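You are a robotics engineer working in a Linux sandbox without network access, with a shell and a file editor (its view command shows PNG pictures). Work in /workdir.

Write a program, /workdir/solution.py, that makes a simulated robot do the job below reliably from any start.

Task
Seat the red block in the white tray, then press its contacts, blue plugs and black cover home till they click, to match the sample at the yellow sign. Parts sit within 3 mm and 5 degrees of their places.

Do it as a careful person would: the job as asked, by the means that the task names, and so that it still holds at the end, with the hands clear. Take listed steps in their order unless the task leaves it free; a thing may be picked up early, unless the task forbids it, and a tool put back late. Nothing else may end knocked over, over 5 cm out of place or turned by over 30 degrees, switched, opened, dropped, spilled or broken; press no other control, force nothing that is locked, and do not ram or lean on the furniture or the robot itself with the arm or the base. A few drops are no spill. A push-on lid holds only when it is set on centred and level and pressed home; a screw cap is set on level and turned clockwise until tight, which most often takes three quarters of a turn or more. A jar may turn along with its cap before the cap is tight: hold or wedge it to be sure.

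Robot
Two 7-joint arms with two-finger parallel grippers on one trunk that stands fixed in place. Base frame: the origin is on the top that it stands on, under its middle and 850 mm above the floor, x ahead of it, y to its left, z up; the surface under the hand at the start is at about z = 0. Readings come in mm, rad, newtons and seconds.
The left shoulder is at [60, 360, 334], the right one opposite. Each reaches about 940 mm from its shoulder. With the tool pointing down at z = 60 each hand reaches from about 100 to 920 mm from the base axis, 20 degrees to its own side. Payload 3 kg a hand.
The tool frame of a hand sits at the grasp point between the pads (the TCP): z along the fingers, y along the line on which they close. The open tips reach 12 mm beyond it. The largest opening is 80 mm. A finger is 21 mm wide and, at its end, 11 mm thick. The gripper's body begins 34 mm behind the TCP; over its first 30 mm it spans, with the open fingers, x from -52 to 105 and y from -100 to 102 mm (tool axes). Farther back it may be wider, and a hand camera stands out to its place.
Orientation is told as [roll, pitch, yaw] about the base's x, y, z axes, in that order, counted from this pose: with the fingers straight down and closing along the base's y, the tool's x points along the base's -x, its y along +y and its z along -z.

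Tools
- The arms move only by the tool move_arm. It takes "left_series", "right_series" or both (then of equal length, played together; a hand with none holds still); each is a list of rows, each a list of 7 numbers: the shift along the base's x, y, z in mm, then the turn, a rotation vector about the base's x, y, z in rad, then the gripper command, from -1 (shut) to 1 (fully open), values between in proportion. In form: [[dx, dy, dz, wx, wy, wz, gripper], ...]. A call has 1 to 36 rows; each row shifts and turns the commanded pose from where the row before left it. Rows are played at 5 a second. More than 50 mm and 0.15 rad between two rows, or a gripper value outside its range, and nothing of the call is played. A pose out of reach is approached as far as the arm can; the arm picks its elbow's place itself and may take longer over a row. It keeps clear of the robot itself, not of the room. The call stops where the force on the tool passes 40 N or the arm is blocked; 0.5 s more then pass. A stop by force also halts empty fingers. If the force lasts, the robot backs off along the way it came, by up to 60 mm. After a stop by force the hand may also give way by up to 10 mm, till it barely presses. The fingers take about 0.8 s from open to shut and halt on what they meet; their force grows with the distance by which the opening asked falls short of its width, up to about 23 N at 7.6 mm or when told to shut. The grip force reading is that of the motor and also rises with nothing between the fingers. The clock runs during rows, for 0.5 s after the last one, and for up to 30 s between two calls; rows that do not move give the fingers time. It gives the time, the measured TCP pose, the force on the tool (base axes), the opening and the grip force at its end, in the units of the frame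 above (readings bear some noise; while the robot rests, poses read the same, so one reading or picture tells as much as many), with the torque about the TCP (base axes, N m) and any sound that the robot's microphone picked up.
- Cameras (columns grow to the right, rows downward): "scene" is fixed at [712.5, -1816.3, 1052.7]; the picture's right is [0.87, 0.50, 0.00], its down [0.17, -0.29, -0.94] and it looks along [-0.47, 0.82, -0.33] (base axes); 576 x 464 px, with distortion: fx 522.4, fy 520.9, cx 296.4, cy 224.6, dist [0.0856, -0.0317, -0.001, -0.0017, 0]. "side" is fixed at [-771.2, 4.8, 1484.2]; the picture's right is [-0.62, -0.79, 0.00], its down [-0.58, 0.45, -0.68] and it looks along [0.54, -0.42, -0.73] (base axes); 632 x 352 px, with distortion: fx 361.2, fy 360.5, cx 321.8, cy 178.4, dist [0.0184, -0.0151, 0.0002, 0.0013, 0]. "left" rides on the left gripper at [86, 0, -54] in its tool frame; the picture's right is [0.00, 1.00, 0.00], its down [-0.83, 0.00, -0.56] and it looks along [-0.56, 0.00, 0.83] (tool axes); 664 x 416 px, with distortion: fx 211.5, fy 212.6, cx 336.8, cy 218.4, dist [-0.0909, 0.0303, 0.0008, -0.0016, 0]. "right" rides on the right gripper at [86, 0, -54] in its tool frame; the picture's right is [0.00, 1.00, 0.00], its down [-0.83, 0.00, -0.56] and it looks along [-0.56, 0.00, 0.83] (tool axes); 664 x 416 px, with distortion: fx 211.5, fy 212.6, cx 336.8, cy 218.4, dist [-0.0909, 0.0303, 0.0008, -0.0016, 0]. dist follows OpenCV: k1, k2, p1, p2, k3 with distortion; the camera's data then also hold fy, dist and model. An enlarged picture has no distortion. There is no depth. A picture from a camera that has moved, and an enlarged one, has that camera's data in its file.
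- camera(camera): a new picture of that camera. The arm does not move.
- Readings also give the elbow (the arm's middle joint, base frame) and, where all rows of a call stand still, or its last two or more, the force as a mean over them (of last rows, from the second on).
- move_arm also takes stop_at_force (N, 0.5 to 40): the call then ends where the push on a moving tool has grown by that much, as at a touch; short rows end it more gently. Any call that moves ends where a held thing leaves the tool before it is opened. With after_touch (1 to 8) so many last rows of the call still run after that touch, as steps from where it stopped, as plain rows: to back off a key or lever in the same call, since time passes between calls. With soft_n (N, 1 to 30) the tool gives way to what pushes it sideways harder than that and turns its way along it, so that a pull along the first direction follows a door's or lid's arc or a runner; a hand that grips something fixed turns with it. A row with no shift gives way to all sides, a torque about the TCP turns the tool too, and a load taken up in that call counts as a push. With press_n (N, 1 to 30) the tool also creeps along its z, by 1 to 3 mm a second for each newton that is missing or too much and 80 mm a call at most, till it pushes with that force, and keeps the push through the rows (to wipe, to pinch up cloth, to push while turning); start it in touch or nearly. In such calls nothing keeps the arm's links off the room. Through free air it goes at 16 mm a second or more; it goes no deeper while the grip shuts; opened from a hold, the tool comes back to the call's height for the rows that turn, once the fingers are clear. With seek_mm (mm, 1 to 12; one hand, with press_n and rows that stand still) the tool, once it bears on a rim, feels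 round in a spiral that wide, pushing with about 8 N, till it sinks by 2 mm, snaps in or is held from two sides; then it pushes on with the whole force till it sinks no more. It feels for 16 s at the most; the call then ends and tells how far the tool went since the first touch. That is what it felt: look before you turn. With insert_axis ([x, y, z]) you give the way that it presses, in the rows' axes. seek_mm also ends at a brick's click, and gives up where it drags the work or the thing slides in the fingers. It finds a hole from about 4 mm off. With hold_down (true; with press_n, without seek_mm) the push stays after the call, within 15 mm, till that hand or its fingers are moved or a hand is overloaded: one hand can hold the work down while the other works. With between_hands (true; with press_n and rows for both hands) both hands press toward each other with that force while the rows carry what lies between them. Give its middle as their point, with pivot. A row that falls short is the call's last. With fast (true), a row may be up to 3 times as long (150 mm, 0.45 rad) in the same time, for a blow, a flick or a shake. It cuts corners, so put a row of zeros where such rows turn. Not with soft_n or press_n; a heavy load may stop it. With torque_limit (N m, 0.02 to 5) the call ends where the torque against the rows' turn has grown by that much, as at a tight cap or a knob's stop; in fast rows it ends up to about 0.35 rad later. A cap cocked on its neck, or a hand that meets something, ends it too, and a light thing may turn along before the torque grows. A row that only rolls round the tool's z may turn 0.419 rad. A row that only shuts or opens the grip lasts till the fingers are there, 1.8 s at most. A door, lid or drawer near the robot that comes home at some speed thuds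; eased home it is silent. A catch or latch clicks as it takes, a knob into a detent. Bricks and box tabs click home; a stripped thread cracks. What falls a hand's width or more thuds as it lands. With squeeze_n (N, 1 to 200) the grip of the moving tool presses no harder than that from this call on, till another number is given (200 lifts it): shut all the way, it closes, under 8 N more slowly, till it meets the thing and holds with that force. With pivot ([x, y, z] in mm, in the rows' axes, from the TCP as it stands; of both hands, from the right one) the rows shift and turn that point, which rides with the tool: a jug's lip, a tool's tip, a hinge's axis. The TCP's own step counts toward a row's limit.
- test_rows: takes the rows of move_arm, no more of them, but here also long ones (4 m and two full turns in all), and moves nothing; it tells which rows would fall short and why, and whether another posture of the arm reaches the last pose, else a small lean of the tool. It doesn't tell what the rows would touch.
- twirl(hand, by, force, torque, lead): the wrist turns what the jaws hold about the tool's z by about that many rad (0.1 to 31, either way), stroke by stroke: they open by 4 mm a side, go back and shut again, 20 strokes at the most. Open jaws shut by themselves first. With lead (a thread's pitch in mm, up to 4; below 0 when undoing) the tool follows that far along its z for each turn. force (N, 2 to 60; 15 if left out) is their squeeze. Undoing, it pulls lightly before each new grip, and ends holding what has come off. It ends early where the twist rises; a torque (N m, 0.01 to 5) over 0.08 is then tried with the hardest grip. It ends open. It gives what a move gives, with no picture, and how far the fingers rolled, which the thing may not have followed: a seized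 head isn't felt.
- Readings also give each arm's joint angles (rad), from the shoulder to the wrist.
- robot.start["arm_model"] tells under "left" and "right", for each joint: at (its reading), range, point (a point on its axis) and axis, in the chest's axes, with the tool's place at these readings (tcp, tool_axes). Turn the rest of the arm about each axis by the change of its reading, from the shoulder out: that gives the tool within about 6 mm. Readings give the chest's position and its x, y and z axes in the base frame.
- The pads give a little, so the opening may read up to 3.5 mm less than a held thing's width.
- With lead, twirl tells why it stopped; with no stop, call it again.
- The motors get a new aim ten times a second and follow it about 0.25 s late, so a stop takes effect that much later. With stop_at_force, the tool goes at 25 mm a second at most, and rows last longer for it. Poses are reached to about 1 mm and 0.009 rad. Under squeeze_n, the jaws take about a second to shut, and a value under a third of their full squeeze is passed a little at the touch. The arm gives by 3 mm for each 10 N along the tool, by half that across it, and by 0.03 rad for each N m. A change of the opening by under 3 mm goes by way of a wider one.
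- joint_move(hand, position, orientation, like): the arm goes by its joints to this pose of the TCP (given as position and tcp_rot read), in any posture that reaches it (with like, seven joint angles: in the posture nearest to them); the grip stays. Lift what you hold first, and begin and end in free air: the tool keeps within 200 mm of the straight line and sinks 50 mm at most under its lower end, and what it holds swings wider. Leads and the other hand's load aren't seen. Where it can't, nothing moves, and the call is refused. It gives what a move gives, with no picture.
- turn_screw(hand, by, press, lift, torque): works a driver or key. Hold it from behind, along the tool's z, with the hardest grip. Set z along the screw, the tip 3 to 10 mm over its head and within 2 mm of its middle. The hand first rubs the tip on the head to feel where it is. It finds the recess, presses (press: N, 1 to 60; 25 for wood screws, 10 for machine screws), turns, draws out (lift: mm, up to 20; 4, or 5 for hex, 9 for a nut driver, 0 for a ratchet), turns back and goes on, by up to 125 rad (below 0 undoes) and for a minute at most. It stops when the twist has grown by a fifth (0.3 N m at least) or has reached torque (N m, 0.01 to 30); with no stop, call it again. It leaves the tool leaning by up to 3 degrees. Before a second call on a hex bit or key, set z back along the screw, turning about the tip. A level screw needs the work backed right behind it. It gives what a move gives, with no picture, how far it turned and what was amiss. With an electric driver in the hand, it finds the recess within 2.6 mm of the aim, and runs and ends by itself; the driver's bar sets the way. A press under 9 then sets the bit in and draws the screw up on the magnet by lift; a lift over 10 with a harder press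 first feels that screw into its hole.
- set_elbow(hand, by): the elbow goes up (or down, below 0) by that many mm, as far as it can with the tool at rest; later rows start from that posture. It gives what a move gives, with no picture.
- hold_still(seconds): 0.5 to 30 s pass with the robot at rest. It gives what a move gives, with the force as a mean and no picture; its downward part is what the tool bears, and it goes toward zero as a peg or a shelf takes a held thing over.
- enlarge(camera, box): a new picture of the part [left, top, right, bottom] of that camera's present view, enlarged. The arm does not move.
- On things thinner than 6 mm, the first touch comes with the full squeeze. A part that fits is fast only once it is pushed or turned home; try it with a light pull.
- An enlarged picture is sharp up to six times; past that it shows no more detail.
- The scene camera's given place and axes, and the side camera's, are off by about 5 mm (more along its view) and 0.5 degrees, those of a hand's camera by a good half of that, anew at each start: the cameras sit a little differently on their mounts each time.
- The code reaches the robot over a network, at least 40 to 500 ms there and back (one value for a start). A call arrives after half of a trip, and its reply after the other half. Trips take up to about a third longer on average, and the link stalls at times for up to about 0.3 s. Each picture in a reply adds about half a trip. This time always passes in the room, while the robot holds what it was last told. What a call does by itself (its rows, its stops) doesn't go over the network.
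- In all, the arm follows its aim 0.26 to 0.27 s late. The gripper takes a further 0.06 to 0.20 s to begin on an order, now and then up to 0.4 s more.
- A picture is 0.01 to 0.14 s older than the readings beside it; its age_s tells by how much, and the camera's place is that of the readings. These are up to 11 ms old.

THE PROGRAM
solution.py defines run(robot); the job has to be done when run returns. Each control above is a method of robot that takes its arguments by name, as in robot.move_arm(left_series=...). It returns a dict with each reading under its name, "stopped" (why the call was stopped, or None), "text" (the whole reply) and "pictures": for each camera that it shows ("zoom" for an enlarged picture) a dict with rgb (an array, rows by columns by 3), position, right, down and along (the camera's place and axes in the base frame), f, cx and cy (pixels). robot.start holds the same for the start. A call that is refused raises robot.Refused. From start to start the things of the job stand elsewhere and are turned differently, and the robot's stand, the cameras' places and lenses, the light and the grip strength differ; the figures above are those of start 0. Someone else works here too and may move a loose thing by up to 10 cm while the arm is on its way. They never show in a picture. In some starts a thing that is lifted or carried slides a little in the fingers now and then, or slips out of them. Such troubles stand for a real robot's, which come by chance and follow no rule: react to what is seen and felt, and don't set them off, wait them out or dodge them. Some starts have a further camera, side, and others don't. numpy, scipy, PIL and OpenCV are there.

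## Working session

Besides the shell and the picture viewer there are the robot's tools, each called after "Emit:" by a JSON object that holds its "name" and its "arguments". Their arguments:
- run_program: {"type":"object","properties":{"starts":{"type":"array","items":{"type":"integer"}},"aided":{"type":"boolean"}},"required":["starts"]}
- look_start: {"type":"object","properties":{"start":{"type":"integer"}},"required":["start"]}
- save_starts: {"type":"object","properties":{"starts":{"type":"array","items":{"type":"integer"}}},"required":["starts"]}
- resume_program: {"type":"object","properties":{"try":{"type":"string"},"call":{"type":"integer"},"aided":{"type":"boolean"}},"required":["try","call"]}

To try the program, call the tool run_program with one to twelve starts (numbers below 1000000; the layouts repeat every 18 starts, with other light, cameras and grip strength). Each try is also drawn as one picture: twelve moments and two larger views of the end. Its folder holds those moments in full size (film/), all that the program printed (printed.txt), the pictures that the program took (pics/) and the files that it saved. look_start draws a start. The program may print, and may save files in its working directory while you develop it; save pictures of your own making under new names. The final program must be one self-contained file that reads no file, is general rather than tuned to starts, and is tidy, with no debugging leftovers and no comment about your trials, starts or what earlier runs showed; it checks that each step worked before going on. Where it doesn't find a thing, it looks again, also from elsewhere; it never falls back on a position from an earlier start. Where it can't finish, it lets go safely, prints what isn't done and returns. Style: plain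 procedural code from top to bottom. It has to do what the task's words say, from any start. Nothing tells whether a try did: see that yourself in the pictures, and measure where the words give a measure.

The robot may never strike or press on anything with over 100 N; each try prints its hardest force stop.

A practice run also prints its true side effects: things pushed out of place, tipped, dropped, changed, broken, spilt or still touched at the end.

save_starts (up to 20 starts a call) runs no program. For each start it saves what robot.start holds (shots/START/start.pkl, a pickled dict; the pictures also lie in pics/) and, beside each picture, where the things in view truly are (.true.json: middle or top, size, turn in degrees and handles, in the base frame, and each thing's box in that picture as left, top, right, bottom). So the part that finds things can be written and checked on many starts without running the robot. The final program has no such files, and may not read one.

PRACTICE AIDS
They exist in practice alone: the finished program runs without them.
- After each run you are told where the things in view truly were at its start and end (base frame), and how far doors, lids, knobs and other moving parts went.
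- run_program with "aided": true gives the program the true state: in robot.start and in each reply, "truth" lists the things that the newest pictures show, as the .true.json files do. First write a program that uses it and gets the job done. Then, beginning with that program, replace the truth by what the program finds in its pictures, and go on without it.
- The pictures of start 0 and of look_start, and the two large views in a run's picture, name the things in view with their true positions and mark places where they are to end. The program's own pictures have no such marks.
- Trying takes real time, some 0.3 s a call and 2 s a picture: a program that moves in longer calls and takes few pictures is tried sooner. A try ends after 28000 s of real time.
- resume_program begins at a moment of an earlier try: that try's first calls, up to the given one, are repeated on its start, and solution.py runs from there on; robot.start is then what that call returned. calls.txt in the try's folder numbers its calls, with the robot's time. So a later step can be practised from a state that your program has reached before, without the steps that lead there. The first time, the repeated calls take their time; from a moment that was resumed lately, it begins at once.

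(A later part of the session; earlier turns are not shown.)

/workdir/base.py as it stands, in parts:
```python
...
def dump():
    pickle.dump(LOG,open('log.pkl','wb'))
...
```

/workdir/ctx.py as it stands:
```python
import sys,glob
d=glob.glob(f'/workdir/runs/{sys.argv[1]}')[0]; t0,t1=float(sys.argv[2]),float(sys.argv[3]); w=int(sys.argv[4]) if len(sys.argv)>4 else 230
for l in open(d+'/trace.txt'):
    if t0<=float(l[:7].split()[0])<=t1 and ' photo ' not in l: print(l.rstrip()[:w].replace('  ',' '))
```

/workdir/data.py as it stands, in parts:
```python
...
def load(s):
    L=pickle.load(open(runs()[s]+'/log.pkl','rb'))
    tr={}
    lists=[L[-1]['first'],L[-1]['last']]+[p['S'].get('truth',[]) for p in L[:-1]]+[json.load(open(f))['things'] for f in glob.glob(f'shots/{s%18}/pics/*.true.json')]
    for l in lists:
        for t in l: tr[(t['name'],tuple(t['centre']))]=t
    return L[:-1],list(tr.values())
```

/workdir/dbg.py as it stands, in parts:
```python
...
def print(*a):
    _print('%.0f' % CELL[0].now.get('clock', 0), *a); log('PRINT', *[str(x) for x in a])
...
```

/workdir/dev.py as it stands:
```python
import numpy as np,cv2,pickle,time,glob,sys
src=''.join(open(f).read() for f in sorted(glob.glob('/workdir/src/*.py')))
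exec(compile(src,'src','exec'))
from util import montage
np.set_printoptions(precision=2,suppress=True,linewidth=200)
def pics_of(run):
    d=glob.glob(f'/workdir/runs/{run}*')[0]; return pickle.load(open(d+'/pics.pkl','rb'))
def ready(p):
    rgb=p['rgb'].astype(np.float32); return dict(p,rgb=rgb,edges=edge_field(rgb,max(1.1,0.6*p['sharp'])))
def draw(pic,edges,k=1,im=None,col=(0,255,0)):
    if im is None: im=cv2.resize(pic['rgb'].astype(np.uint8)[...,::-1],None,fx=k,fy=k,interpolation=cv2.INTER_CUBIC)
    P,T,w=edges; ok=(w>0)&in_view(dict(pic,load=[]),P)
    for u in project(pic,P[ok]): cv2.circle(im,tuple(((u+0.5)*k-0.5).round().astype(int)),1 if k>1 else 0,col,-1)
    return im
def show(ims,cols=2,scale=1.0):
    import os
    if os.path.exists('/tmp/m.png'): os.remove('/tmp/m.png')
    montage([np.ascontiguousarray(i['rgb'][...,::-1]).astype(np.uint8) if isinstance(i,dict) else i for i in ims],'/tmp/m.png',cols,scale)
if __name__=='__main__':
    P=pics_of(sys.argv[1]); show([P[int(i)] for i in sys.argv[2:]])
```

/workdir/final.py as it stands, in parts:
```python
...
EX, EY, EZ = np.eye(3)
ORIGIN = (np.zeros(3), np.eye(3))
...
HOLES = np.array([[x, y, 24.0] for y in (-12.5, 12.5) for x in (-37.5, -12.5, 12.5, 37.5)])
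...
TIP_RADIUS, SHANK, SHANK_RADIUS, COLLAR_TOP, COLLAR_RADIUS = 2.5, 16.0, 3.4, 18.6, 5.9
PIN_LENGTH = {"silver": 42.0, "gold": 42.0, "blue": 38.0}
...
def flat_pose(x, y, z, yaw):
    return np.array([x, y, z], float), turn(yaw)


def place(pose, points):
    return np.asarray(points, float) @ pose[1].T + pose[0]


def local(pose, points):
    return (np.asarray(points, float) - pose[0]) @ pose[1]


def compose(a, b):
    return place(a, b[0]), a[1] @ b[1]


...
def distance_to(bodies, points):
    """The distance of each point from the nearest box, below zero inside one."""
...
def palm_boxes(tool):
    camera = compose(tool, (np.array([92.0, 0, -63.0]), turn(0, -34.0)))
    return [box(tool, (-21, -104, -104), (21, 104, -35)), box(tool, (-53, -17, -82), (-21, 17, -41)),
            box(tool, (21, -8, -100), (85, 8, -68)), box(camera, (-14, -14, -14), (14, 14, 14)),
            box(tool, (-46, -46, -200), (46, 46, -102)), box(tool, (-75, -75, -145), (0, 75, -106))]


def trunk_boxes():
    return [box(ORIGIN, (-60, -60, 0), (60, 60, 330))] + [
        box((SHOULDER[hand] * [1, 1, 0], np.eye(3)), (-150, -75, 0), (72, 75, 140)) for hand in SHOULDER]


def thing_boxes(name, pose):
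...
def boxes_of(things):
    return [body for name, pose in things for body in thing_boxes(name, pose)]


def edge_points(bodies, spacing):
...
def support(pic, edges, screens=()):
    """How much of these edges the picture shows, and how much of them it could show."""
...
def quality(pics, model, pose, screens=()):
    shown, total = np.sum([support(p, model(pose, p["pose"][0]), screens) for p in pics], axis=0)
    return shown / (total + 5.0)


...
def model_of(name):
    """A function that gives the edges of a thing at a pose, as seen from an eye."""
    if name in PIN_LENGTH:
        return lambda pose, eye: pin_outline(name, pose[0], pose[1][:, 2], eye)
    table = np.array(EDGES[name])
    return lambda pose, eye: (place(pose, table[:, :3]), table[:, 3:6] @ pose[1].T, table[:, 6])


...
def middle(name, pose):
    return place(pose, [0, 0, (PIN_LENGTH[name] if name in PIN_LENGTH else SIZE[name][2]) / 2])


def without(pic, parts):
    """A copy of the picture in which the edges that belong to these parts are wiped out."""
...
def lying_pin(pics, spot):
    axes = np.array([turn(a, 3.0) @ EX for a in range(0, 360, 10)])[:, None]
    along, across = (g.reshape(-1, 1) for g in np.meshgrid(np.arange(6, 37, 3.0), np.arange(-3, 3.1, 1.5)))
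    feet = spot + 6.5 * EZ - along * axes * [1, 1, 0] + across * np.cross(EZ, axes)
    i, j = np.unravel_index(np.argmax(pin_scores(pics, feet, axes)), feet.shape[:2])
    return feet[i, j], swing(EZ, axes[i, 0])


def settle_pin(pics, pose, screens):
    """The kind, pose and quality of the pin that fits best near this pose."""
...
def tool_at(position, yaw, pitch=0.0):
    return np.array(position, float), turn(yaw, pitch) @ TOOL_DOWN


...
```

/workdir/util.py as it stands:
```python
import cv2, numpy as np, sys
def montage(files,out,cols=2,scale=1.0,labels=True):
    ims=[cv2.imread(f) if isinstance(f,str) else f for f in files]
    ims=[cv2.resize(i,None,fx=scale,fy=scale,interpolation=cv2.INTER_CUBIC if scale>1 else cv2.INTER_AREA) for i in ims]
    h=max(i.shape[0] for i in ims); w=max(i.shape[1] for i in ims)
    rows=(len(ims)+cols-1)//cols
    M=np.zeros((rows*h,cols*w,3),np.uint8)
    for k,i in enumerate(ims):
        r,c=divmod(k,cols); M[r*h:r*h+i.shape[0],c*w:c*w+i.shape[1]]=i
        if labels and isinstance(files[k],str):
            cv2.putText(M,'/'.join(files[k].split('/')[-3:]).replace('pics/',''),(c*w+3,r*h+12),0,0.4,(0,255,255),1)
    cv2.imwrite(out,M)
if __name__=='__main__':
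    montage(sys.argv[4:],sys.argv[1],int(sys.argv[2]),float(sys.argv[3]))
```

```bash
cd /workdir; cat > t11.py <<'EOF'
from dev import *
import re,json,pickle
LY={'015_start15':[289,-31],'015_start4':[183,-163],'014_start15':[289,-31],'014_start4':[183,-163]}
def groups(pics,k,pose,taken):
    out=np.zeros((3,2))
    for p in pics:
        eye=p['pose'][0]; P,T,w=model_of(k)(pose,eye); ax=pose[1][:,2]
        side=np.abs(T@ax)>0.99; s=(P-pose[0])@np.cross(ax,pose[0]-eye)>0
        a=np.array(support(p,(P,T,w*(side&s)),taken)); b=np.array(support(p,(P,T,w*(side&~s)),taken))
        if a[0]<b[0]: a,b=b,a
        out+=[a,b,support(p,(P,T,w*~side),taken)]
    return out[:,0]/(out[:,1]+2)
rows=[]
for d in sorted(glob.glob('runs/015_start*'))+['runs/014_start15','runs/014_start4']:
    run=d.split('/')[1]; P=pickle.load(open(d+'/pics.pkl','rb')); lines=open(d+'/trace.txt').read().split('\n')
    for l in lines:
        if 'find_pins' not in l: continue
        t=float(l[:7].split()[0]); ids=[int(x) for x in re.findall(r'pic(\d+)',l.split(']')[0])]
        if ids[-1]+1>=len(P) or t>560: continue
        parts=dict(P[ids[-1]]['state']['parts'],**P[ids[-1]+1]['state']['parts'])
        C=[(k,np.array(v.split(),float),float(q)) for k,v,q in re.findall(r'([sgb])\[([^\]p]*)\]:(\S+)',l)]
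        C=[c for c in C if c[2]>0.25]
        if not C: continue
        pics=[without(ready(P[i]),parts) for i in ids]; plain=[dict(p,edges=np.dstack([p['edges'][...,:2],np.ones_like(p['edges'][...,0])])) for p in pics]
        taken=boxes_of(parts.items())+trunk_boxes()
        for k,v,q in C:
            if v[3]>45:
                c=[settle_pin(pics,lying_pin(pics,v[:3]*[1,1,0]),taken)]
                c+=[(a,b,q) for a,b,_ in P[ids[-1]+1]['state']['pins'] if np.linalg.norm(middle(a,b)-v[:3])<0.3]
                k,pose,q=c[-1]; real=run in LY and np.linalg.norm(middle(k,pose)[:2]-LY[run])<6
            else:
                k,pose,q=settle_pin(pics,(v[:3]-20.5*EZ,np.eye(3)),taken); real=q>0.33
            rows.append((run,len(ids)>2,v[3]>45,real,k,middle(k,pose).round(),quality(plain,model_of(k),pose,taken),q,groups(plain,k,pose,taken),groups(pics,k,pose,taken)))
pickle.dump(rows,open('/tmp/rows.pkl','wb'))
EOF
python3 t11.py; cat > t12.py <<'EOF'
import pickle,numpy as np
np.set_printoptions(precision=2,suppress=True,linewidth=200)
rows=pickle.load(open('/tmp/rows.pkl','rb'))
print('real lying'); [print(*r[:2],*r[4:6],'%.2f %.2f'%r[6:8],*r[8:]) for r in rows if r[2] and r[3]][:0]
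print('false lying'); [print(*r[:2],*r[4:6],'%.2f %.2f'%r[6:8],*r[8:]) for r in sorted([r for r in rows if r[2] and not r[3]],key=lambda r:-r[6])[:14]]
print('false lying by min'); [print(*r[:2],*r[4:6],'%.2f %.2f'%r[6:8],*r[8:]) for r in sorted([r for r in rows if r[2] and not r[3]],key=lambda r:-r[9].min())[:8]]
print('upright low');[print(*r[:2],*r[4:6],'%.2f %.2f'%r[6:8],*r[8:]) for r in sorted([r for r in rows if not r[2] and r[3]],key=lambda r:r[9].min())[:12]]
EOF
python3 t12.py
```

```text
real lying
015_start15 True gold [290. -32.   4.] 0.56 0.56 [0.84 0.82 0.23] [0.84 0.82 0.23]
015_start15 False gold [289. -32.   5.] 0.70 0.70 [0.88 0.83 0.51] [0.88 0.83 0.51]
015_start4 True silver [ 183. -162.    8.] 0.39 0.39 [0.87 0.47 0.02] [0.87 0.47 0.02]
014_start15 True gold [290. -31.   3.] 0.55 0.55 [0.83 0.8  0.23] [0.83 0.8  0.23]
014_start15 True gold [290. -32.   3.] 0.55 0.55 [0.84 0.81 0.22] [0.84 0.81 0.22]
014_start15 False gold [290. -32.   5.] 0.77 0.77 [0.9  0.89 0.59] [0.9  0.89 0.59]
014_start15 True gold [289. -32.   4.] 0.57 0.57 [0.84 0.81 0.26] [0.84 0.81 0.26]
014_start15 False gold [289. -31.   5.] 0.71 0.71 [0.86 0.83 0.56] [0.86 0.83 0.56]
014_start15 True gold [289. -32.   4.] 0.57 0.57 [0.84 0.83 0.26] [0.84 0.83 0.26]
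014_start15 True gold [290. -32.   5.] 0.58 0.58 [0.86 0.84 0.27] [0.86 0.84 0.27]
014_start15 False gold [289. -32.   5.] 0.76 0.76 [0.9  0.88 0.57] [0.9  0.88 0.57]
014_start4 True silver [ 183. -162.    8.] 0.35 0.35 [0.71 0.48 0.03] [0.71 0.48 0.03]
false lying
015_start12 False silver [438. -88.   3.] 0.43 0.50 [0.75 0.   0.  ] [0.75 0.   0.  ]
015_start12 True silver [408. -56.   4.] 0.37 0.51 [0.69 0.   0.04] [0.74 0.   0.08]
015_start1 False silver [305.  -9.   8.] 0.37 0.39 [ 0.78  0.76 -0.16] [ 0.83  0.76 -0.17]
015_start13 False silver [428.   9.   2.] 0.36 0.52 [ 0.76  0.   -0.02] [ 0.76  0.   -0.05]
015_start13 False silver [400.  97.   3.] 0.36 0.53 [0.78 0.   0.02] [0.78 0.   0.06]
015_start4 False silver [ 377. -432.    1.] 0.36 0.46 [ 0.79  0.   -0.01] [ 0.79  0.   -0.02]
015_start1 False silver [458. -64.   5.] 0.36 0.36 [ 0.8   0.66 -0.13] [ 0.8   0.66 -0.13]
015_start2 False silver [ 565. -191.    4.] 0.35 0.50 [ 0.76  0.   -0.02] [ 0.76  0.   -0.05]
015_start12 True silver [439. -87.   3.] 0.35 0.49 [ 0.67  0.   -0.02] [ 0.74  0.   -0.04]
015_start1 False silver [278.  18.   7.] 0.35 0.35 [ 0.73  0.69 -0.13] [ 0.74  0.78 -0.15]
015_start3 False silver [323. 141.  10.] 0.35 0.54 [0.8  0.   0.08] [0.8  0.   0.16]
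015_start4 False silver [ 334. -498.    3.] 0.35 0.47 [0.52 0.   0.19] [0.64 0.   0.35]
015_start0 False silver [246. 138.   3.] 0.34 0.48 [ 0.72  0.   -0.01] [ 0.72  0.   -0.03]
015_start0 False blue [192.  90.   6.] 0.34 0.34 [0.41 0.44 0.23] [0.41 0.44 0.23]
false lying by min
015_start0 False blue [192.  90.   6.] 0.34 0.34 [0.41 0.44 0.23] [0.41 0.44 0.23]
014_start15 False silver [ 450. -133.    3.] 0.33 0.33 [0.51 0.28 0.22] [0.51 0.28 0.22]
015_start12 False silver [255.  -2.   4.] 0.26 0.26 [0.39 0.32 0.17] [0.39 0.32 0.17]
014_start15 False gold [275. -43.   4.] 0.31 0.31 [0.45 0.44 0.12] [0.45 0.44 0.12]
015_start0 False silver [616. -10.   1.] 0.30 0.34 [0.76 0.05 0.05] [0.76 0.05 0.06]
015_start0 False silver [547.  60.   3.] 0.26 0.26 [0.73 0.11 0.03] [0.73 0.11 0.03]
015_start0 False silver [345. 173.   5.] 0.25 0.33 [0.64 0.16 0.02] [0.64 0.35 0.02]
014_start15 False silver [342. 278.   1.] 0.26 0.26 [0.85 0.04 0.01] [0.85 0.04 0.01]
upright low
015_start15 True silver [391. -60.  24.] 0.14 0.50 [0.14 0.01 0.17] [0.28 0.04 0.67]
015_start1 True silver [310. -26.  20.] 0.39 0.39 [0.25 0.07 0.48] [0.25 0.07 0.48]
015_start13 False silver [406. -48.  21.] 0.25 0.35 [0.36 0.1  0.25] [0.51 0.13 0.34]
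015_start12 True silver [462. -66.  21.] 0.38 0.38 [0.28 0.14 0.44] [0.28 0.14 0.44]
015_start13 False silver [408. -48.  24.] 0.33 0.41 [0.72 0.57 0.1 ] [0.72 0.57 0.14]
015_start13 False silver [369. -65.  25.] 0.31 0.52 [0.25 0.11 0.36] [0.37 0.15 0.67]
014_start4 True silver [ 395. -347.   20.] 0.35 0.35 [0.41 0.17 0.38] [0.41 0.17 0.38]
015_start0 False silver [414. -82.  24.] 0.25 0.50 [0.19 0.13 0.3 ] [0.36 0.19 0.69]
015_start3 False silver [453. -44.  20.] 0.56 0.56 [0.44 0.2  0.68] [0.44 0.2  0.68]
015_start13 False silver [396. -11.  21.] 0.47 0.47 [0.28 0.21 0.59] [0.28 0.21 0.59]
015_start0 False silver [ 506. -178.   20.] 0.34 0.34 [0.31 0.21 0.37] [0.31 0.21 0.37]
015_start2 True silver [528. -92.  21.] 0.35 0.35 [0.31 0.21 0.39] [0.31 0.21 0.39]
```

```bash
cd /workdir; python3 ctx.py 015_start12 78 99 200 | grep -v "play\|find_pins"; python3 ctx.py 015_start12 418 480 210 | grep -v "play.*e-[0-9]* \[[^]]*\] *$"; echo; python3 ctx.py 015_start13 232 345 210 | grep -v "play.*\] *$"
```

```text
 80.3 find_part [pic9,pic10] sample <198.6 191.0 1.1|134.5 -0.0 0.0> 0.76
 80.3 pattern [silver,gold,silver,blue,blue,silver,silver,gold]
 80.3 == seat_block real 269 cpu 48
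 88.7 best_part [pic11,pic12] block <543.3 -103.9 -0.6|-125.2 -0.0 0.0> 0.88
 97.8 grasp block <543.3 -103.9 -0.6|-125.2 -0.0 0.0> [right,<543.3 -103.9 21.9|54.8 0.0 -0.0>] 68
 97.8 PRINT block: it is no longer where it was
 97.8 == seat_block real 340 cpu 57
 97.8 == search_patch [ 543.3 -103.9  -0.6] real 340 cpu 57
 421.3 find_pins [pic56,pic57] b[186.7 105.9 18.8  1. ]:0.63 s[233.8 124.4  4.  94.4]:0.35 s[220. 111.6 20.5  1.7]:0.26 s[203. 107.6  6.1 92.3]:0.11
 433.1  play r 12 <184.3 104.5 67.2|45.0 -36.2 0.0> err [-2.6 -0.8 1. ] F [-0.3 0.6 -0.4] w 21.50 e187 [ -76. -142. 535.]
 433.1 elbow 187.35 [ -75.5 -141.6 535.3]
 434.2 grasp blue <186.5 106.2 -0.2|0.0 0.4 0.9> [right,<186.7 105.8 37.2|45.0 -36.0 0.0>] 22
 435.8  play r 4 4.0 <184.9 104.6 60.3|45.1 -36.1 -0.1> err [-1.8 -1.1 23.1] F [-0.5 0.3 -0.5] w 21.50 e182 [ -69. -137. 532.]
 436.9  play r 1 <184.9 104.6 60.3|45.1 -36.1 -0.1> err [0. 0. 0.] F [-0.4 0.1 -0.2] w 0.00 e182 [ -69. -137. 532.]
 438.0  play r 1 <184.9 104.6 60.3|45.1 -36.1 -0.1> err [0. 0. 0.] F [ 0.6 -0.7 0.6] w 21.80 e182 [ -69. -137. 532.]
 438.0 PRINT blue pin 5: the fingers did not close on it
 438.0 == seat_pin 4 blue real 992 cpu 145
 438.0 == search_patch [186.7 105.8 -0.1] real 992 cpu 145
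 438.0  noway r <137.9 175.6 224.7|49.3 8.0 0.0> strain 0.51
 438.0 elbow 182.40 [ -68.9 -136.9 532.3]
 443.0  play r 13 <317.0 131.0 199.0|49.5 29.8 0.3> err [ 0.7 -0.2 -1.4] F [ 0.  0.8 -0.2] w 21.80 e70 [ 101. -130. 564.]
 444.9  play r 3 <283.7 61.3 222.4|49.1 10.3 0.1> err [ 1.1 -1.  0.4] F [0.6 1. 0.3] w 21.80 e7 [ 96. -276. 649.]
 444.9  noway r <172.2 245.1 202.2|49.3 27.9 0.0> strain 0.73
 447.2  play r 3 <201.9 103.7 224.9|49.3 5.2 -0.2> err [-0.5 -0. -3.9] F [-0.3 1.  0.3] w 21.80 e0 [ 84. -281. 650.]
 447.2 find_pins [pic59,pic60,pic61] b[186.7 105.2 18.3  1.1]:0.71 s[232.1 123.9  6.9 91.2]:0.34 s[270. 159.3  2.6 95.7]:0.24 s[125.6 203.8  7.7 90.5]:0.22 s[150.1 172.4  6.8 91.5]:0.21 s[197.5 106.
 459.6  play r 3 <231.8 62.0 138.8|51.0 0.1 0.1> err [ 1.3 -2.5 -0.6] F [0.1 0.3 0.3] w 21.80 e28 [ 76. -248. 641.]
 462.3  play r 7 <138.2 143.1 139.4|51.0 0.1 -0.0> err [ 1.1 3.3 -0. ] F [ 0.2 -0.4 0.5] w 21.80 e45 [ 38. -210. 624.]
 462.3 find_pins [pic62,pic63] b[186.5 104.7 19.3  0.2]:0.72 s[187.2 128.1 20.9  2.5]:0.14 b[201.9 108.4  4.  91.3]:0.14 s[196.5 123.2 22.3  1.9]:0.22 b[175.5 103.  18.7  2.2]:0.15
 478.7 elbow -226.82 [ 317.3 -276.9 522.5]
 479.7 grasp blue <186.5 104.7 0.3|-0.0 0.1 -0.2> [right,<186.5 104.7 37.7|45.0 -36.0 -0.0>] 22

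 232.4 == seat_pin 5 silver real 612 cpu 90
 237.1 find_pins [pic32,pic33] s[368.7 -65.3 23.9  3.9]:0.57 s[405.6 -48.1 20.3  3.6]:0.36 s[435.3 -0.8  3.5 88.9]:0.19 s[437.7 -10.8 20.9  2.8]:0.17
 248.7 grasp silver <405.4 -49.4 -0.6|0.0 0.6 -3.6> [right,<405.8 -47.3 33.3|105.1 3.3 1.5>] 22
 248.7 PRINT silver pin 6: it is no longer where it was
 248.7 == seat_pin 5 silver real 650 cpu 100
 248.7 == search_patch [405.4 -49.4 -0.6] real 650 cpu 100
 257.9 find_pins [pic35,pic36,pic37] g[ 400.6 -133.6  20.4  0.4]:0.76 s[368.9 -65.3 23.8  4.3]:0.46 s[321.5 92.3  6.2 91.2]:0.30 s[411.2 -50.7  6.  91.4]:0.23 s[333.  78.7 20.9  2.6]:0.27 s[359. 
 275.1 find_pins [pic38,pic39] s[368.6 -65.1 24.5  3.5]:0.52 s[408.3 -48.1 21.2  0.9]:0.36 s[ 397.9 -102.1  6.2  95.7]:0.35 s[360.4 -51.6 20.6  5.8]:0.12
 281.6 grasp silver <369.6 -64.2 3.6|-0.1 -2.6 2.3> [right,<368.0 -65.6 37.5|45.0 -3.5 -0.2>] 22
 285.2 closed <2.6 0.0 34.2|0.0 3.5 -0.0> 6.60
 288.4 base pic41 <449.7 45.0 14.6|-38.2 -0.0 0.0> 0.82
 291.1 lower -1.44
 293.5 lower -2.34
 295.9  play r 6 16.0 <448.8 63.1 56.4|51.9 -3.3 -0.1> err [0.9 0.2 7.9] F [-0.1 0.8 0.9] w 6.80 e-66 [ 264. -236. 558.] ['heard: snap', 'stopped in row 6 (right hand): the force on the tool changed by as m
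 295.9 lower 1.46
 298.2 == seat_pin 6 silver real 743 cpu 118
 303.4 find_pins [pic42,pic43] g[ 400.2 -133.2  20.6  0.3]:0.73 s[ 405.1 -109.1  6.4  91.3]:0.24 s[ 426. -119.4  22.6  0.7]:0.12 s[ 389.1 -131.2  20.9  1.4]:0.15
 311.2 find_pins [pic44,pic45] s[388.6 38.7  5.1 92.9]:0.46 s[321.9 94.3  2.6 94. ]:0.26 s[332.2 79.9 22.3  2. ]:0.31 s[369.6 63.1 21.1  1.1]:0.17 s[388.  83.1  4.9 94.5]:0.23
 318.0 find_pins [pic46,pic47] s[390.4 39.  3.6 99.5]:0.51 s[438.1 -1.8  3.8 93. ]:0.32 s[407.7 22.9 21.9  2.6]:0.31 s[396.6 30.7 22.5  1.4]:0.19
 318.0 PRINT silver pin 7: there is no room to take it
 318.0 == seat_pin 6 silver real 786 cpu 128
```

```bash
cd /workdir; grep -A3 " grasp cover" runs/015_start3/trace.txt | grep -v "photo\|PRINT" | cut -c1-170; grep -A3 " grasp blue <22" runs/015_start15/trace.txt | grep -v "photo\|PRINT" | cut -c1-170;  grep "stopped in row.*passed" runs/015_start{0,15,3}/trace.txt | cut -c1-150 ; grep -h "find_part.*sample" runs/015_start{3,15}/trace.txt | tail -4 | cut -c1-100
```

```text
 405.7  grasp cover <347.2 128.9 -0.6|44.7 0.0 -0.0> [right,<323.8 105.7 18.7|-135.3 -15.0 0.0>] 58
 408.5   play r 6 4.0 <325.4 108.1 39.6|-135.4 -14.9 0.4> err [ 1.2  2.9 20.9] F [-0.2 -0.2  1.1] w 58.20 e-63 [ 234. -182.  548.] ['stops so far: 1, the hardest at 40 N'
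--
 446.8  grasp cover <347.3 128.5 -0.7|44.8 0.0 0.0> [right,<317.5 98.9 18.6|44.8 15.0 0.0>] 58
 450.4   play r 6 4.0 <317.6 99.5 21.2|44.6 14.7 0.0> err [0.3 0.6 2.6] F [-0.8 -0.5 -0.3] w 58.20 e9 [ 172. -142.  551.] ['stops so far: 1, the hardest at 40 N', 'stoppe
--
 488.8  grasp cover <347.5 128.5 -0.6|44.8 0.0 0.0> [right,<317.7 98.9 18.7|44.8 15.0 0.0>] 68
 492.3   play r 6 4.0 <318.6 98.4 22.3|44.6 14.8 -0.1> err [ 1.1 -0.5  3.6] F [0.2 0.2 0.2] w 68.00 e4 [ 176. -145.  549.] ['stops so far: 1, the hardest at 40 N', 'stopp
--
 529.0  grasp cover <347.6 128.6 -0.5|44.8 0.0 0.0> [right,<317.8 99.0 18.8|44.8 15.0 0.0>] 58
 532.5   play r 6 4.0 <318.5 98.6 22.4|44.7 15.1 -0.0> err [ 1.1 -0.4  3.6] F [0.3 0.8 0.3] w 58.30 e5 [ 177. -142.  548.] ['stops so far: 1, the hardest at 40 N', 'stopp
--
 564.9  grasp cover <347.3 128.4 -0.4|44.8 0.0 -0.0> [right,<317.5 98.9 19.0|44.8 15.0 -0.0>] 58
 568.2   play r 6 4.0 <318.7 97.5 22.0|44.7 14.9 0.0> err [ 1.3 -1.4  3. ] F [-0.1  0.6  0.3] w 58.30 e3 [ 178. -146.  550.] ['stops so far: 1, the hardest at 40 N', 'sto
--
 601.9  grasp cover <347.2 128.4 -0.3|44.7 0.0 0.0> [right,<317.4 98.9 19.0|44.7 15.0 0.0>] 58
 605.3   play r 6 4.0 <316.5 99.4 20.8|44.8 15.1 -0.1> err [-0.8  0.6  1.8] F [-0.7  0.8  0.3] w 58.30 e-1 [ 180. -146.  549.] ['stops so far: 1, the hardest at 40 N', 's
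 607.3   play r 1  <316.5 99.4 20.8|44.8 15.1 -0.0> err [0. 0. 0.] F [ 0.2 -0.3  0.8] w 49.40 e-3 [ 183. -147.  548.] ['stops so far: 1, the hardest at 40 N']
 389.1  grasp blue <226.7 69.1 0.4|-0.0 -0.4 0.1> [left,<226.5 69.1 35.8|-120.0 12.0 -0.0>] 22
 390.5   play l 4 4.0 <226.8 68.3 62.5|-119.6 12.3 0.1> err [ 0.  -0.8 26.7] F [ 0.3 -0.5 -0.7] w 21.40 e-0 [119. 256. 638.] ['stopped in row 2 (left hand): the force on 
--
 417.2  grasp blue <227.4 68.8 0.4|-0.0 -1.2 0.1> [left,<226.9 68.8 35.8|-120.0 12.0 0.0>] 22
 418.7   play l 4 4.0 <224.8 68.9 61.4|-119.9 12.0 -0.1> err [-1.7  0.2 25.6] F [-0.3  0.1 -0.8] w 21.40 e-6 [113. 254. 640.] ['stopped in row 2 (left hand): the force on
--
 449.4  grasp blue <227.4 69.2 0.8|-0.0 -0.7 0.1> [left,<227.1 69.1 36.2|-120.0 12.0 0.0>] 22
 451.0   play l 4 4.0 <225.2 69.3 62.2|-119.6 12.2 0.1> err [-1.2  0.4 26. ] F [0.8 0.2 0.5] w 21.40 e-22 [ 98. 248. 640.] ['stopped in row 2 (left hand): the force on th
runs/015_start0/trace.txt: 297.4   play r 6  <256.5 97.9 82.1|120.1 -0.1 -0.1> err [ 2.  -0.1 19.2] F [ 0.5 -1.5  0.4] w 21.90 e-44 [ 171. -212.  604.
runs/015_start0/trace.txt: 307.1   play r 4  <254.3 98.6 82.5|120.2 -0.1 -0.1> err [ 0.1  0.2 20. ] F [ 0.8 -0.1  0.8] w 21.90 e-44 [ 171. -212.  604.
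runs/015_start0/trace.txt: 410.2   play r 11  <254.4 98.3 82.7|119.9 -0.2 0.1> err [-0.   0.2 19.8] F [ 0.1 -1.4  0.2] w 21.90 e-67 [ 191. -222.  601.
runs/015_start15/trace.txt: 555.6   play r 5  <225.3 70.0 89.6|60.4 -0.3 0.1> err [ 0.   1.3 26.6] F [-1.7 -4.3  1.6] w 21.20 e124 [  -3. -179.  598.]
runs/015_start3/trace.txt: 120.2   play r 2  <447.8 62.8 36.3|141.7 -0.3 -0.2> err [-0.4 -0.3 -7.1] F [ 0.7  1.5 -1.3] w 49.90 e-113 [ 304. -261.  531
runs/015_start3/trace.txt: 120.2  feel ['stops so far: 1, the hardest at 40 N', 'stopped in row 2 (right hand): the force on the tool passed its limit
   6.6  find_part [pic0] sample <196.3 191.2 0.0|135.0 -0.0 0.0> 0.72
  83.8  find_part [pic9,pic10] sample <197.5 190.8 1.3|134.9 -0.0 0.0> 0.76
   4.7  find_part [pic0] sample <199.7 188.7 0.0|135.1 0.0 0.0> 0.72
  75.8  find_part [pic9,pic10] sample <198.3 190.6 1.1|135.4 -0.0 0.0> 0.73
```

```bash
cd /workdir; python3 ctx.py 015_start3 105 125 260 | cut -c1-330; cat > t13.py <<'EOF'
from dev import *
S=flat_pose(198.3,190.7,0,135); blk=flat_pose(447.9,63.6,15,141.3)
pat='silver gold silver blue blue silver silver gold'.split()
pins=[(k,compose(blk,(h-SHANK*EZ,np.eye(3)))) for k,h in zip(pat,HOLES)]
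sign=thing_boxes('sample',S)[-1:]
C=[((256.5,97.9,82.1),120.1,0,sign),((254.3,98.6,82.5),120.2,0,sign),((256.4,98.6,66.4),-165.6,-0.8,sign),((185.7,77.9,90.8),104.8,0,sign),((185.2,78.3,91.5),104.8,0,sign),
((226.8,68.3,62.5),-119.6,12.3,sign),((224.8,68.9,61.4),-119.9,12,sign),((225.3,70,89.6),60.4,0,sign),
((325.4,108.1,39.6),-135.4,-14.9,None),((317.6,99.5,21.2),44.6,14.7,None),((318.6,98.4,22.3),44.6,14.8,None),((316.5,99.4,20.8),44.8,15.1,None)]
for pos,yaw,pitch,ob in C:
    t=tool_at(pos,yaw,pitch)
    for name,o in ([('sign',ob)] if ob else [('sign',sign),('sample',thing_boxes('sample',S)[:-1]),('pins',boxes_of(pins)),('rack',thing_boxes('rack',flat_pose(397,-72,0,138)))]):
        pts=local(t,edge_points(o,1.0)); d=np.array([distance_to([b],pts) for b in palm_boxes(ORIGIN)])
        i,j=np.unravel_index(d.argmin(),d.shape)
        if d.min()<25: print(pos,yaw,pitch,name,'box',i,'gap %.1f'%d.min(),pts[j])
EOF
python3 t13.py
```

```text
 105.6  play r 5 4.0 <566.8 -92.2 20.5|80.6 0.0 -0.1> err [-1.3 1.3 -2.1] F [-0.4 -0.9 -0.1] w 67.80 e-70 [ 313. -306. 537.]
 107.7  play r 1 <567.0 -92.5 20.6|80.6 0.0 -0.1> err [-0.6 0.5 -1.2] F [-0.2 0.6 0.5] w 49.90 e-71 [ 313. -307. 534.]
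 107.7 closed <1.1 -0.0 20.4|0.0 0.3 -0.0> 49.90
 111.5  play r 12 <410.9 92.5 102.8|141.1 -0.4 -0.2> err [-1.  1.2 -0.7] F [ 0.1 -0.3 -1.8] w 49.90 e-108 [ 269. -266. 564.]
 111.5 base pic14 <447.4 63.2 -0.9|141.2 0.0 0.0> 0.92
 113.8  play r 2 <446.2 63.6 82.6|141.2 -0.4 -0.1> err [-0.4 -0.2 -1.9] F [ 0.5 0.2 -1.5] w 49.90 e-111 [ 286. -276. 552.]
 113.8 held <0.2 0.7 21.0|0.3 0.2 0.0>
 116.7  play r 5 5.0 <448.9 64.3 47.6|141.7 -0.3 -0.2> err [ 1.2 0.5 -0.5] F [ 0.9 -0.4 -2. ] w 49.90 e-115 [ 301. -267. 533.]
 116.7 lower -0.52
 118.5  play r 8 7.0 <448.2 63.1 43.4|141.7 -0.3 -0.2> err [ 0.5 -0.7 11.1] F [ 0.  0. -2.6] w 49.90 e-113 [ 300. -266. 534.] ['stopped in row 5 (right hand): the force on the tool changed by as muc']
 118.5 lower 8.28
 120.2  play r 2 <447.8 62.8 36.3|141.7 -0.3 -0.2> err [-0.4 -0.3 -7.1] F [ 0.7 1.5 -1.3] w 49.90 e-113 [ 304. -261. 531.] ['stops so far: 1, the hardest at 40 N', 'stopped in row 2 (right hand): the force on the tool passed its limit ']
 120.2 feel ['stops so far: 1, the hardest at 40 N', 'stopped in row 2 (right hand): the force on the tool passed its limit at 40 N (the readings are from after the stop); the commanded pose is now the measured one']
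 121.4  play r 1 <447.8 62.8 36.3|141.7 -0.3 -0.2> err [0. 0. 0.] F [ 0. -0.2 0. ] w 59.20 e-113 [ 304. -261. 531.] ['stops so far: 1, the hardest at 40 N']
 124.9  play r 5 <412.6 12.5 160.4|141.6 0.1 -0.1> err [-0.7 -1.5 -0.8] F [ 0.5 -0.2 0.9] w 59.20 e-70 [ 202. -313. 624.] ['stops so far: 1, the hardest at 40 N']
(256.5, 97.9, 82.1) 120.1 0 sign box 1 gap 10.2 [-33.93  27.17 -40.9 ]
(254.3, 98.6, 82.5) 120.2 0 sign box 1 gap 8.6 [-32.26  25.56 -40.5 ]
(256.4, 98.6, 66.4) -165.6 -0.8 sign box 1 gap 5.6 [-39.65 -22.57 -56.05]
(185.7, 77.9, 90.8) 104.8 0 sign box 0 gap 4.7 [-24.79 -34.94 -32.2 ]
(185.2, 78.3, 91.5) 104.8 0 sign box 0 gap 4.8 [-24.28 -35.32 -31.5 ]
(226.8, 68.3, 62.5) -119.6 12.3 sign box 0 gap 17.1 [ 37.75 -32.86 -31.35]
(224.8, 68.9, 61.4) -119.9 12 sign box 0 gap 17.2 [ 37.91 -30.99 -31.59]
(225.3, 70, 89.6) 60.4 0 sign box 0 gap 8.6 [-29.47  30.72 -33.4 ]
(325.4, 108.1, 39.6) -135.4 -14.9 sample box 0 gap 14.5 [ -21.23 -106.18  -20.64]
(325.4, 108.1, 39.6) -135.4 -14.9 pins box 0 gap 8.6 [ 29.05  79.63 -31.94]
(317.6, 99.5, 21.2) 44.6 14.7 sample box 0 gap 2.8 [ 20.42 106.78 -39.93]
(317.6, 99.5, 21.2) 44.6 14.7 pins box 0 gap 14.7 [-35.71 -78.98 -52.58]
(318.6, 98.4, 22.3) 44.6 14.8 sample box 0 gap 4.3 [ 21.11 108.26 -38.59]
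(318.6, 98.4, 22.3) 44.6 14.8 pins box 0 gap 15.0 [-35.96 -77.49 -51.6 ]
(316.5, 99.4, 20.8) 44.8 15.1 sample box 0 gap 2.1 [ 20.58 106.11 -40.23]
(316.5, 99.4, 20.8) 44.8 15.1 pins box 0 gap 14.8 [-35.79 -79.85 -53.37]
```

```bash
cd /workdir; cat >> t13.py <<'EOF'
print()
for pos,yaw,pitch,ob in C[:8]:
    t=tool_at(pos,yaw,pitch); print(pos,yaw,pitch,local(t,place(S,[[-67,44,125],[-37,44,125],[-7,44,125],[67,44,125]])).round().tolist())
t=tool_at((325.4,108.1,39.6),-135.4,-14.9); print(local(t,[place(p,[0,0,PIN_LENGTH[k]]) for k,p in pins]).round().tolist()); print(local(t,place(S,[[-67,44,125],[-37,44,125],[-67,44,24],[-70,-42,24],[-55,-25,50],[-55,25,50]])).round().tolist())
t=tool_at((317.6,99.5,21.2),44.6,14.7); print(local(t,[place(p,[0,0,PIN_LENGTH[k]]) for k,p in pins]).round().tolist());print(local(t,place(S,[[-67,44,125],[-37,44,125],[-67,44,24],[-70,-42,24],[-55,-25,50],[-55,25,50],[-37.5,12.5,65],[-37.5,-12.5,65]])).round().tolist())
EOF
python3 t13.py | tail -12; ls runs/00[3-6]*/ | head -40; ls runs/015_start15/film
```

```text
(256.5, 97.9, 82.1) 120.1 0 [[-33.0, 29.0, -43.0], [-62.0, 37.0, -43.0], [-91.0, 45.0, -43.0], [-163.0, 64.0, -43.0]]
(254.3, 98.6, 82.5) 120.2 0 [[-32.0, 27.0, -42.0], [-61.0, 35.0, -42.0], [-90.0, 43.0, -42.0], [-161.0, 62.0, -42.0]]
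(256.4, 98.6, 66.4) -165.6 -0.8 [[-38.0, -24.0, -58.0], [-53.0, -49.0, -58.0], [-68.0, -75.0, -58.0], [-106.0, -139.0, -57.0]]
(185.7, 77.9, 90.8) 104.8 0 [[-26.0, -37.0, -34.0], [-52.0, -22.0, -34.0], [-78.0, -6.0, -34.0], [-142.0, 31.0, -34.0]]
(185.2, 78.3, 91.5) 104.8 0 [[-25.0, -37.0, -34.0], [-51.0, -22.0, -34.0], [-77.0, -7.0, -34.0], [-141.0, 30.0, -34.0]]
(226.8, 68.3, 62.5) -119.6 12.3 [[45.0, -32.0, -54.0], [52.0, -61.0, -53.0], [60.0, -90.0, -51.0], [79.0, -162.0, -47.0]]
(224.8, 68.9, 61.4) -119.9 12 [[45.0, -30.0, -55.0], [53.0, -59.0, -54.0], [60.0, -88.0, -52.0], [79.0, -160.0, -48.0]]
(225.3, 70, 89.6) 60.4 0 [[-31.0, 30.0, -35.0], [-39.0, 59.0, -35.0], [-47.0, 88.0, -35.0], [-67.0, 159.0, -35.0]]
[[64.0, 153.0, -43.0], [61.0, 129.0, -43.0], [58.0, 104.0, -42.0], [56.0, 79.0, -37.0], [41.0, 156.0, -33.0], [37.0, 132.0, -36.0], [34.0, 107.0, -35.0], [31.0, 82.0, -35.0]]
[[-95.0, -81.0, -63.0], [-96.0, -111.0, -63.0], [-69.0, -81.0, 35.0], [14.0, -78.0, 13.0], [-10.0, -93.0, -8.0], [-58.0, -93.0, 5.0]]
[[-70.0, -153.0, -64.0], [-68.0, -128.0, -63.0], [-65.0, -103.0, -62.0], [-63.0, -78.0, -58.0], [-47.0, -156.0, -54.0], [-44.0, -131.0, -57.0], [-41.0, -106.0, -56.0], [-38.0, -81.0, -55.0]]
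[[89.0, 81.0, -84.0], [89.0, 111.0, -84.0], [63.0, 81.0, 14.0], [-20.0, 79.0, -8.0], [3.0, 94.0, -29.0], [51.0, 94.0, -16.0], [43.0, 111.0, -34.0], [19.0, 111.0, -40.0]]
runs/003_start0/:
calls.txt
film
film.png
pics
printed.txt
solution.py

runs/004_start0/:
calls.txt
film
film.png
pics
printed.txt
solution.py

runs/005_start0/:
calls.txt
film
film.png
log.pkl
pics
printed.txt
solution.py

runs/006_start0/:
calls.txt
film
film.png
log.pkl
pics
printed.txt
solution.py
00_0s.png
01_70s.png
02_96s.png
03_139s.png
04_199s.png
05_250s.png
06_359s.png
07_451s.png
08_667s.png
09_946s.png
10_1069s.png
11_1186s.png
```

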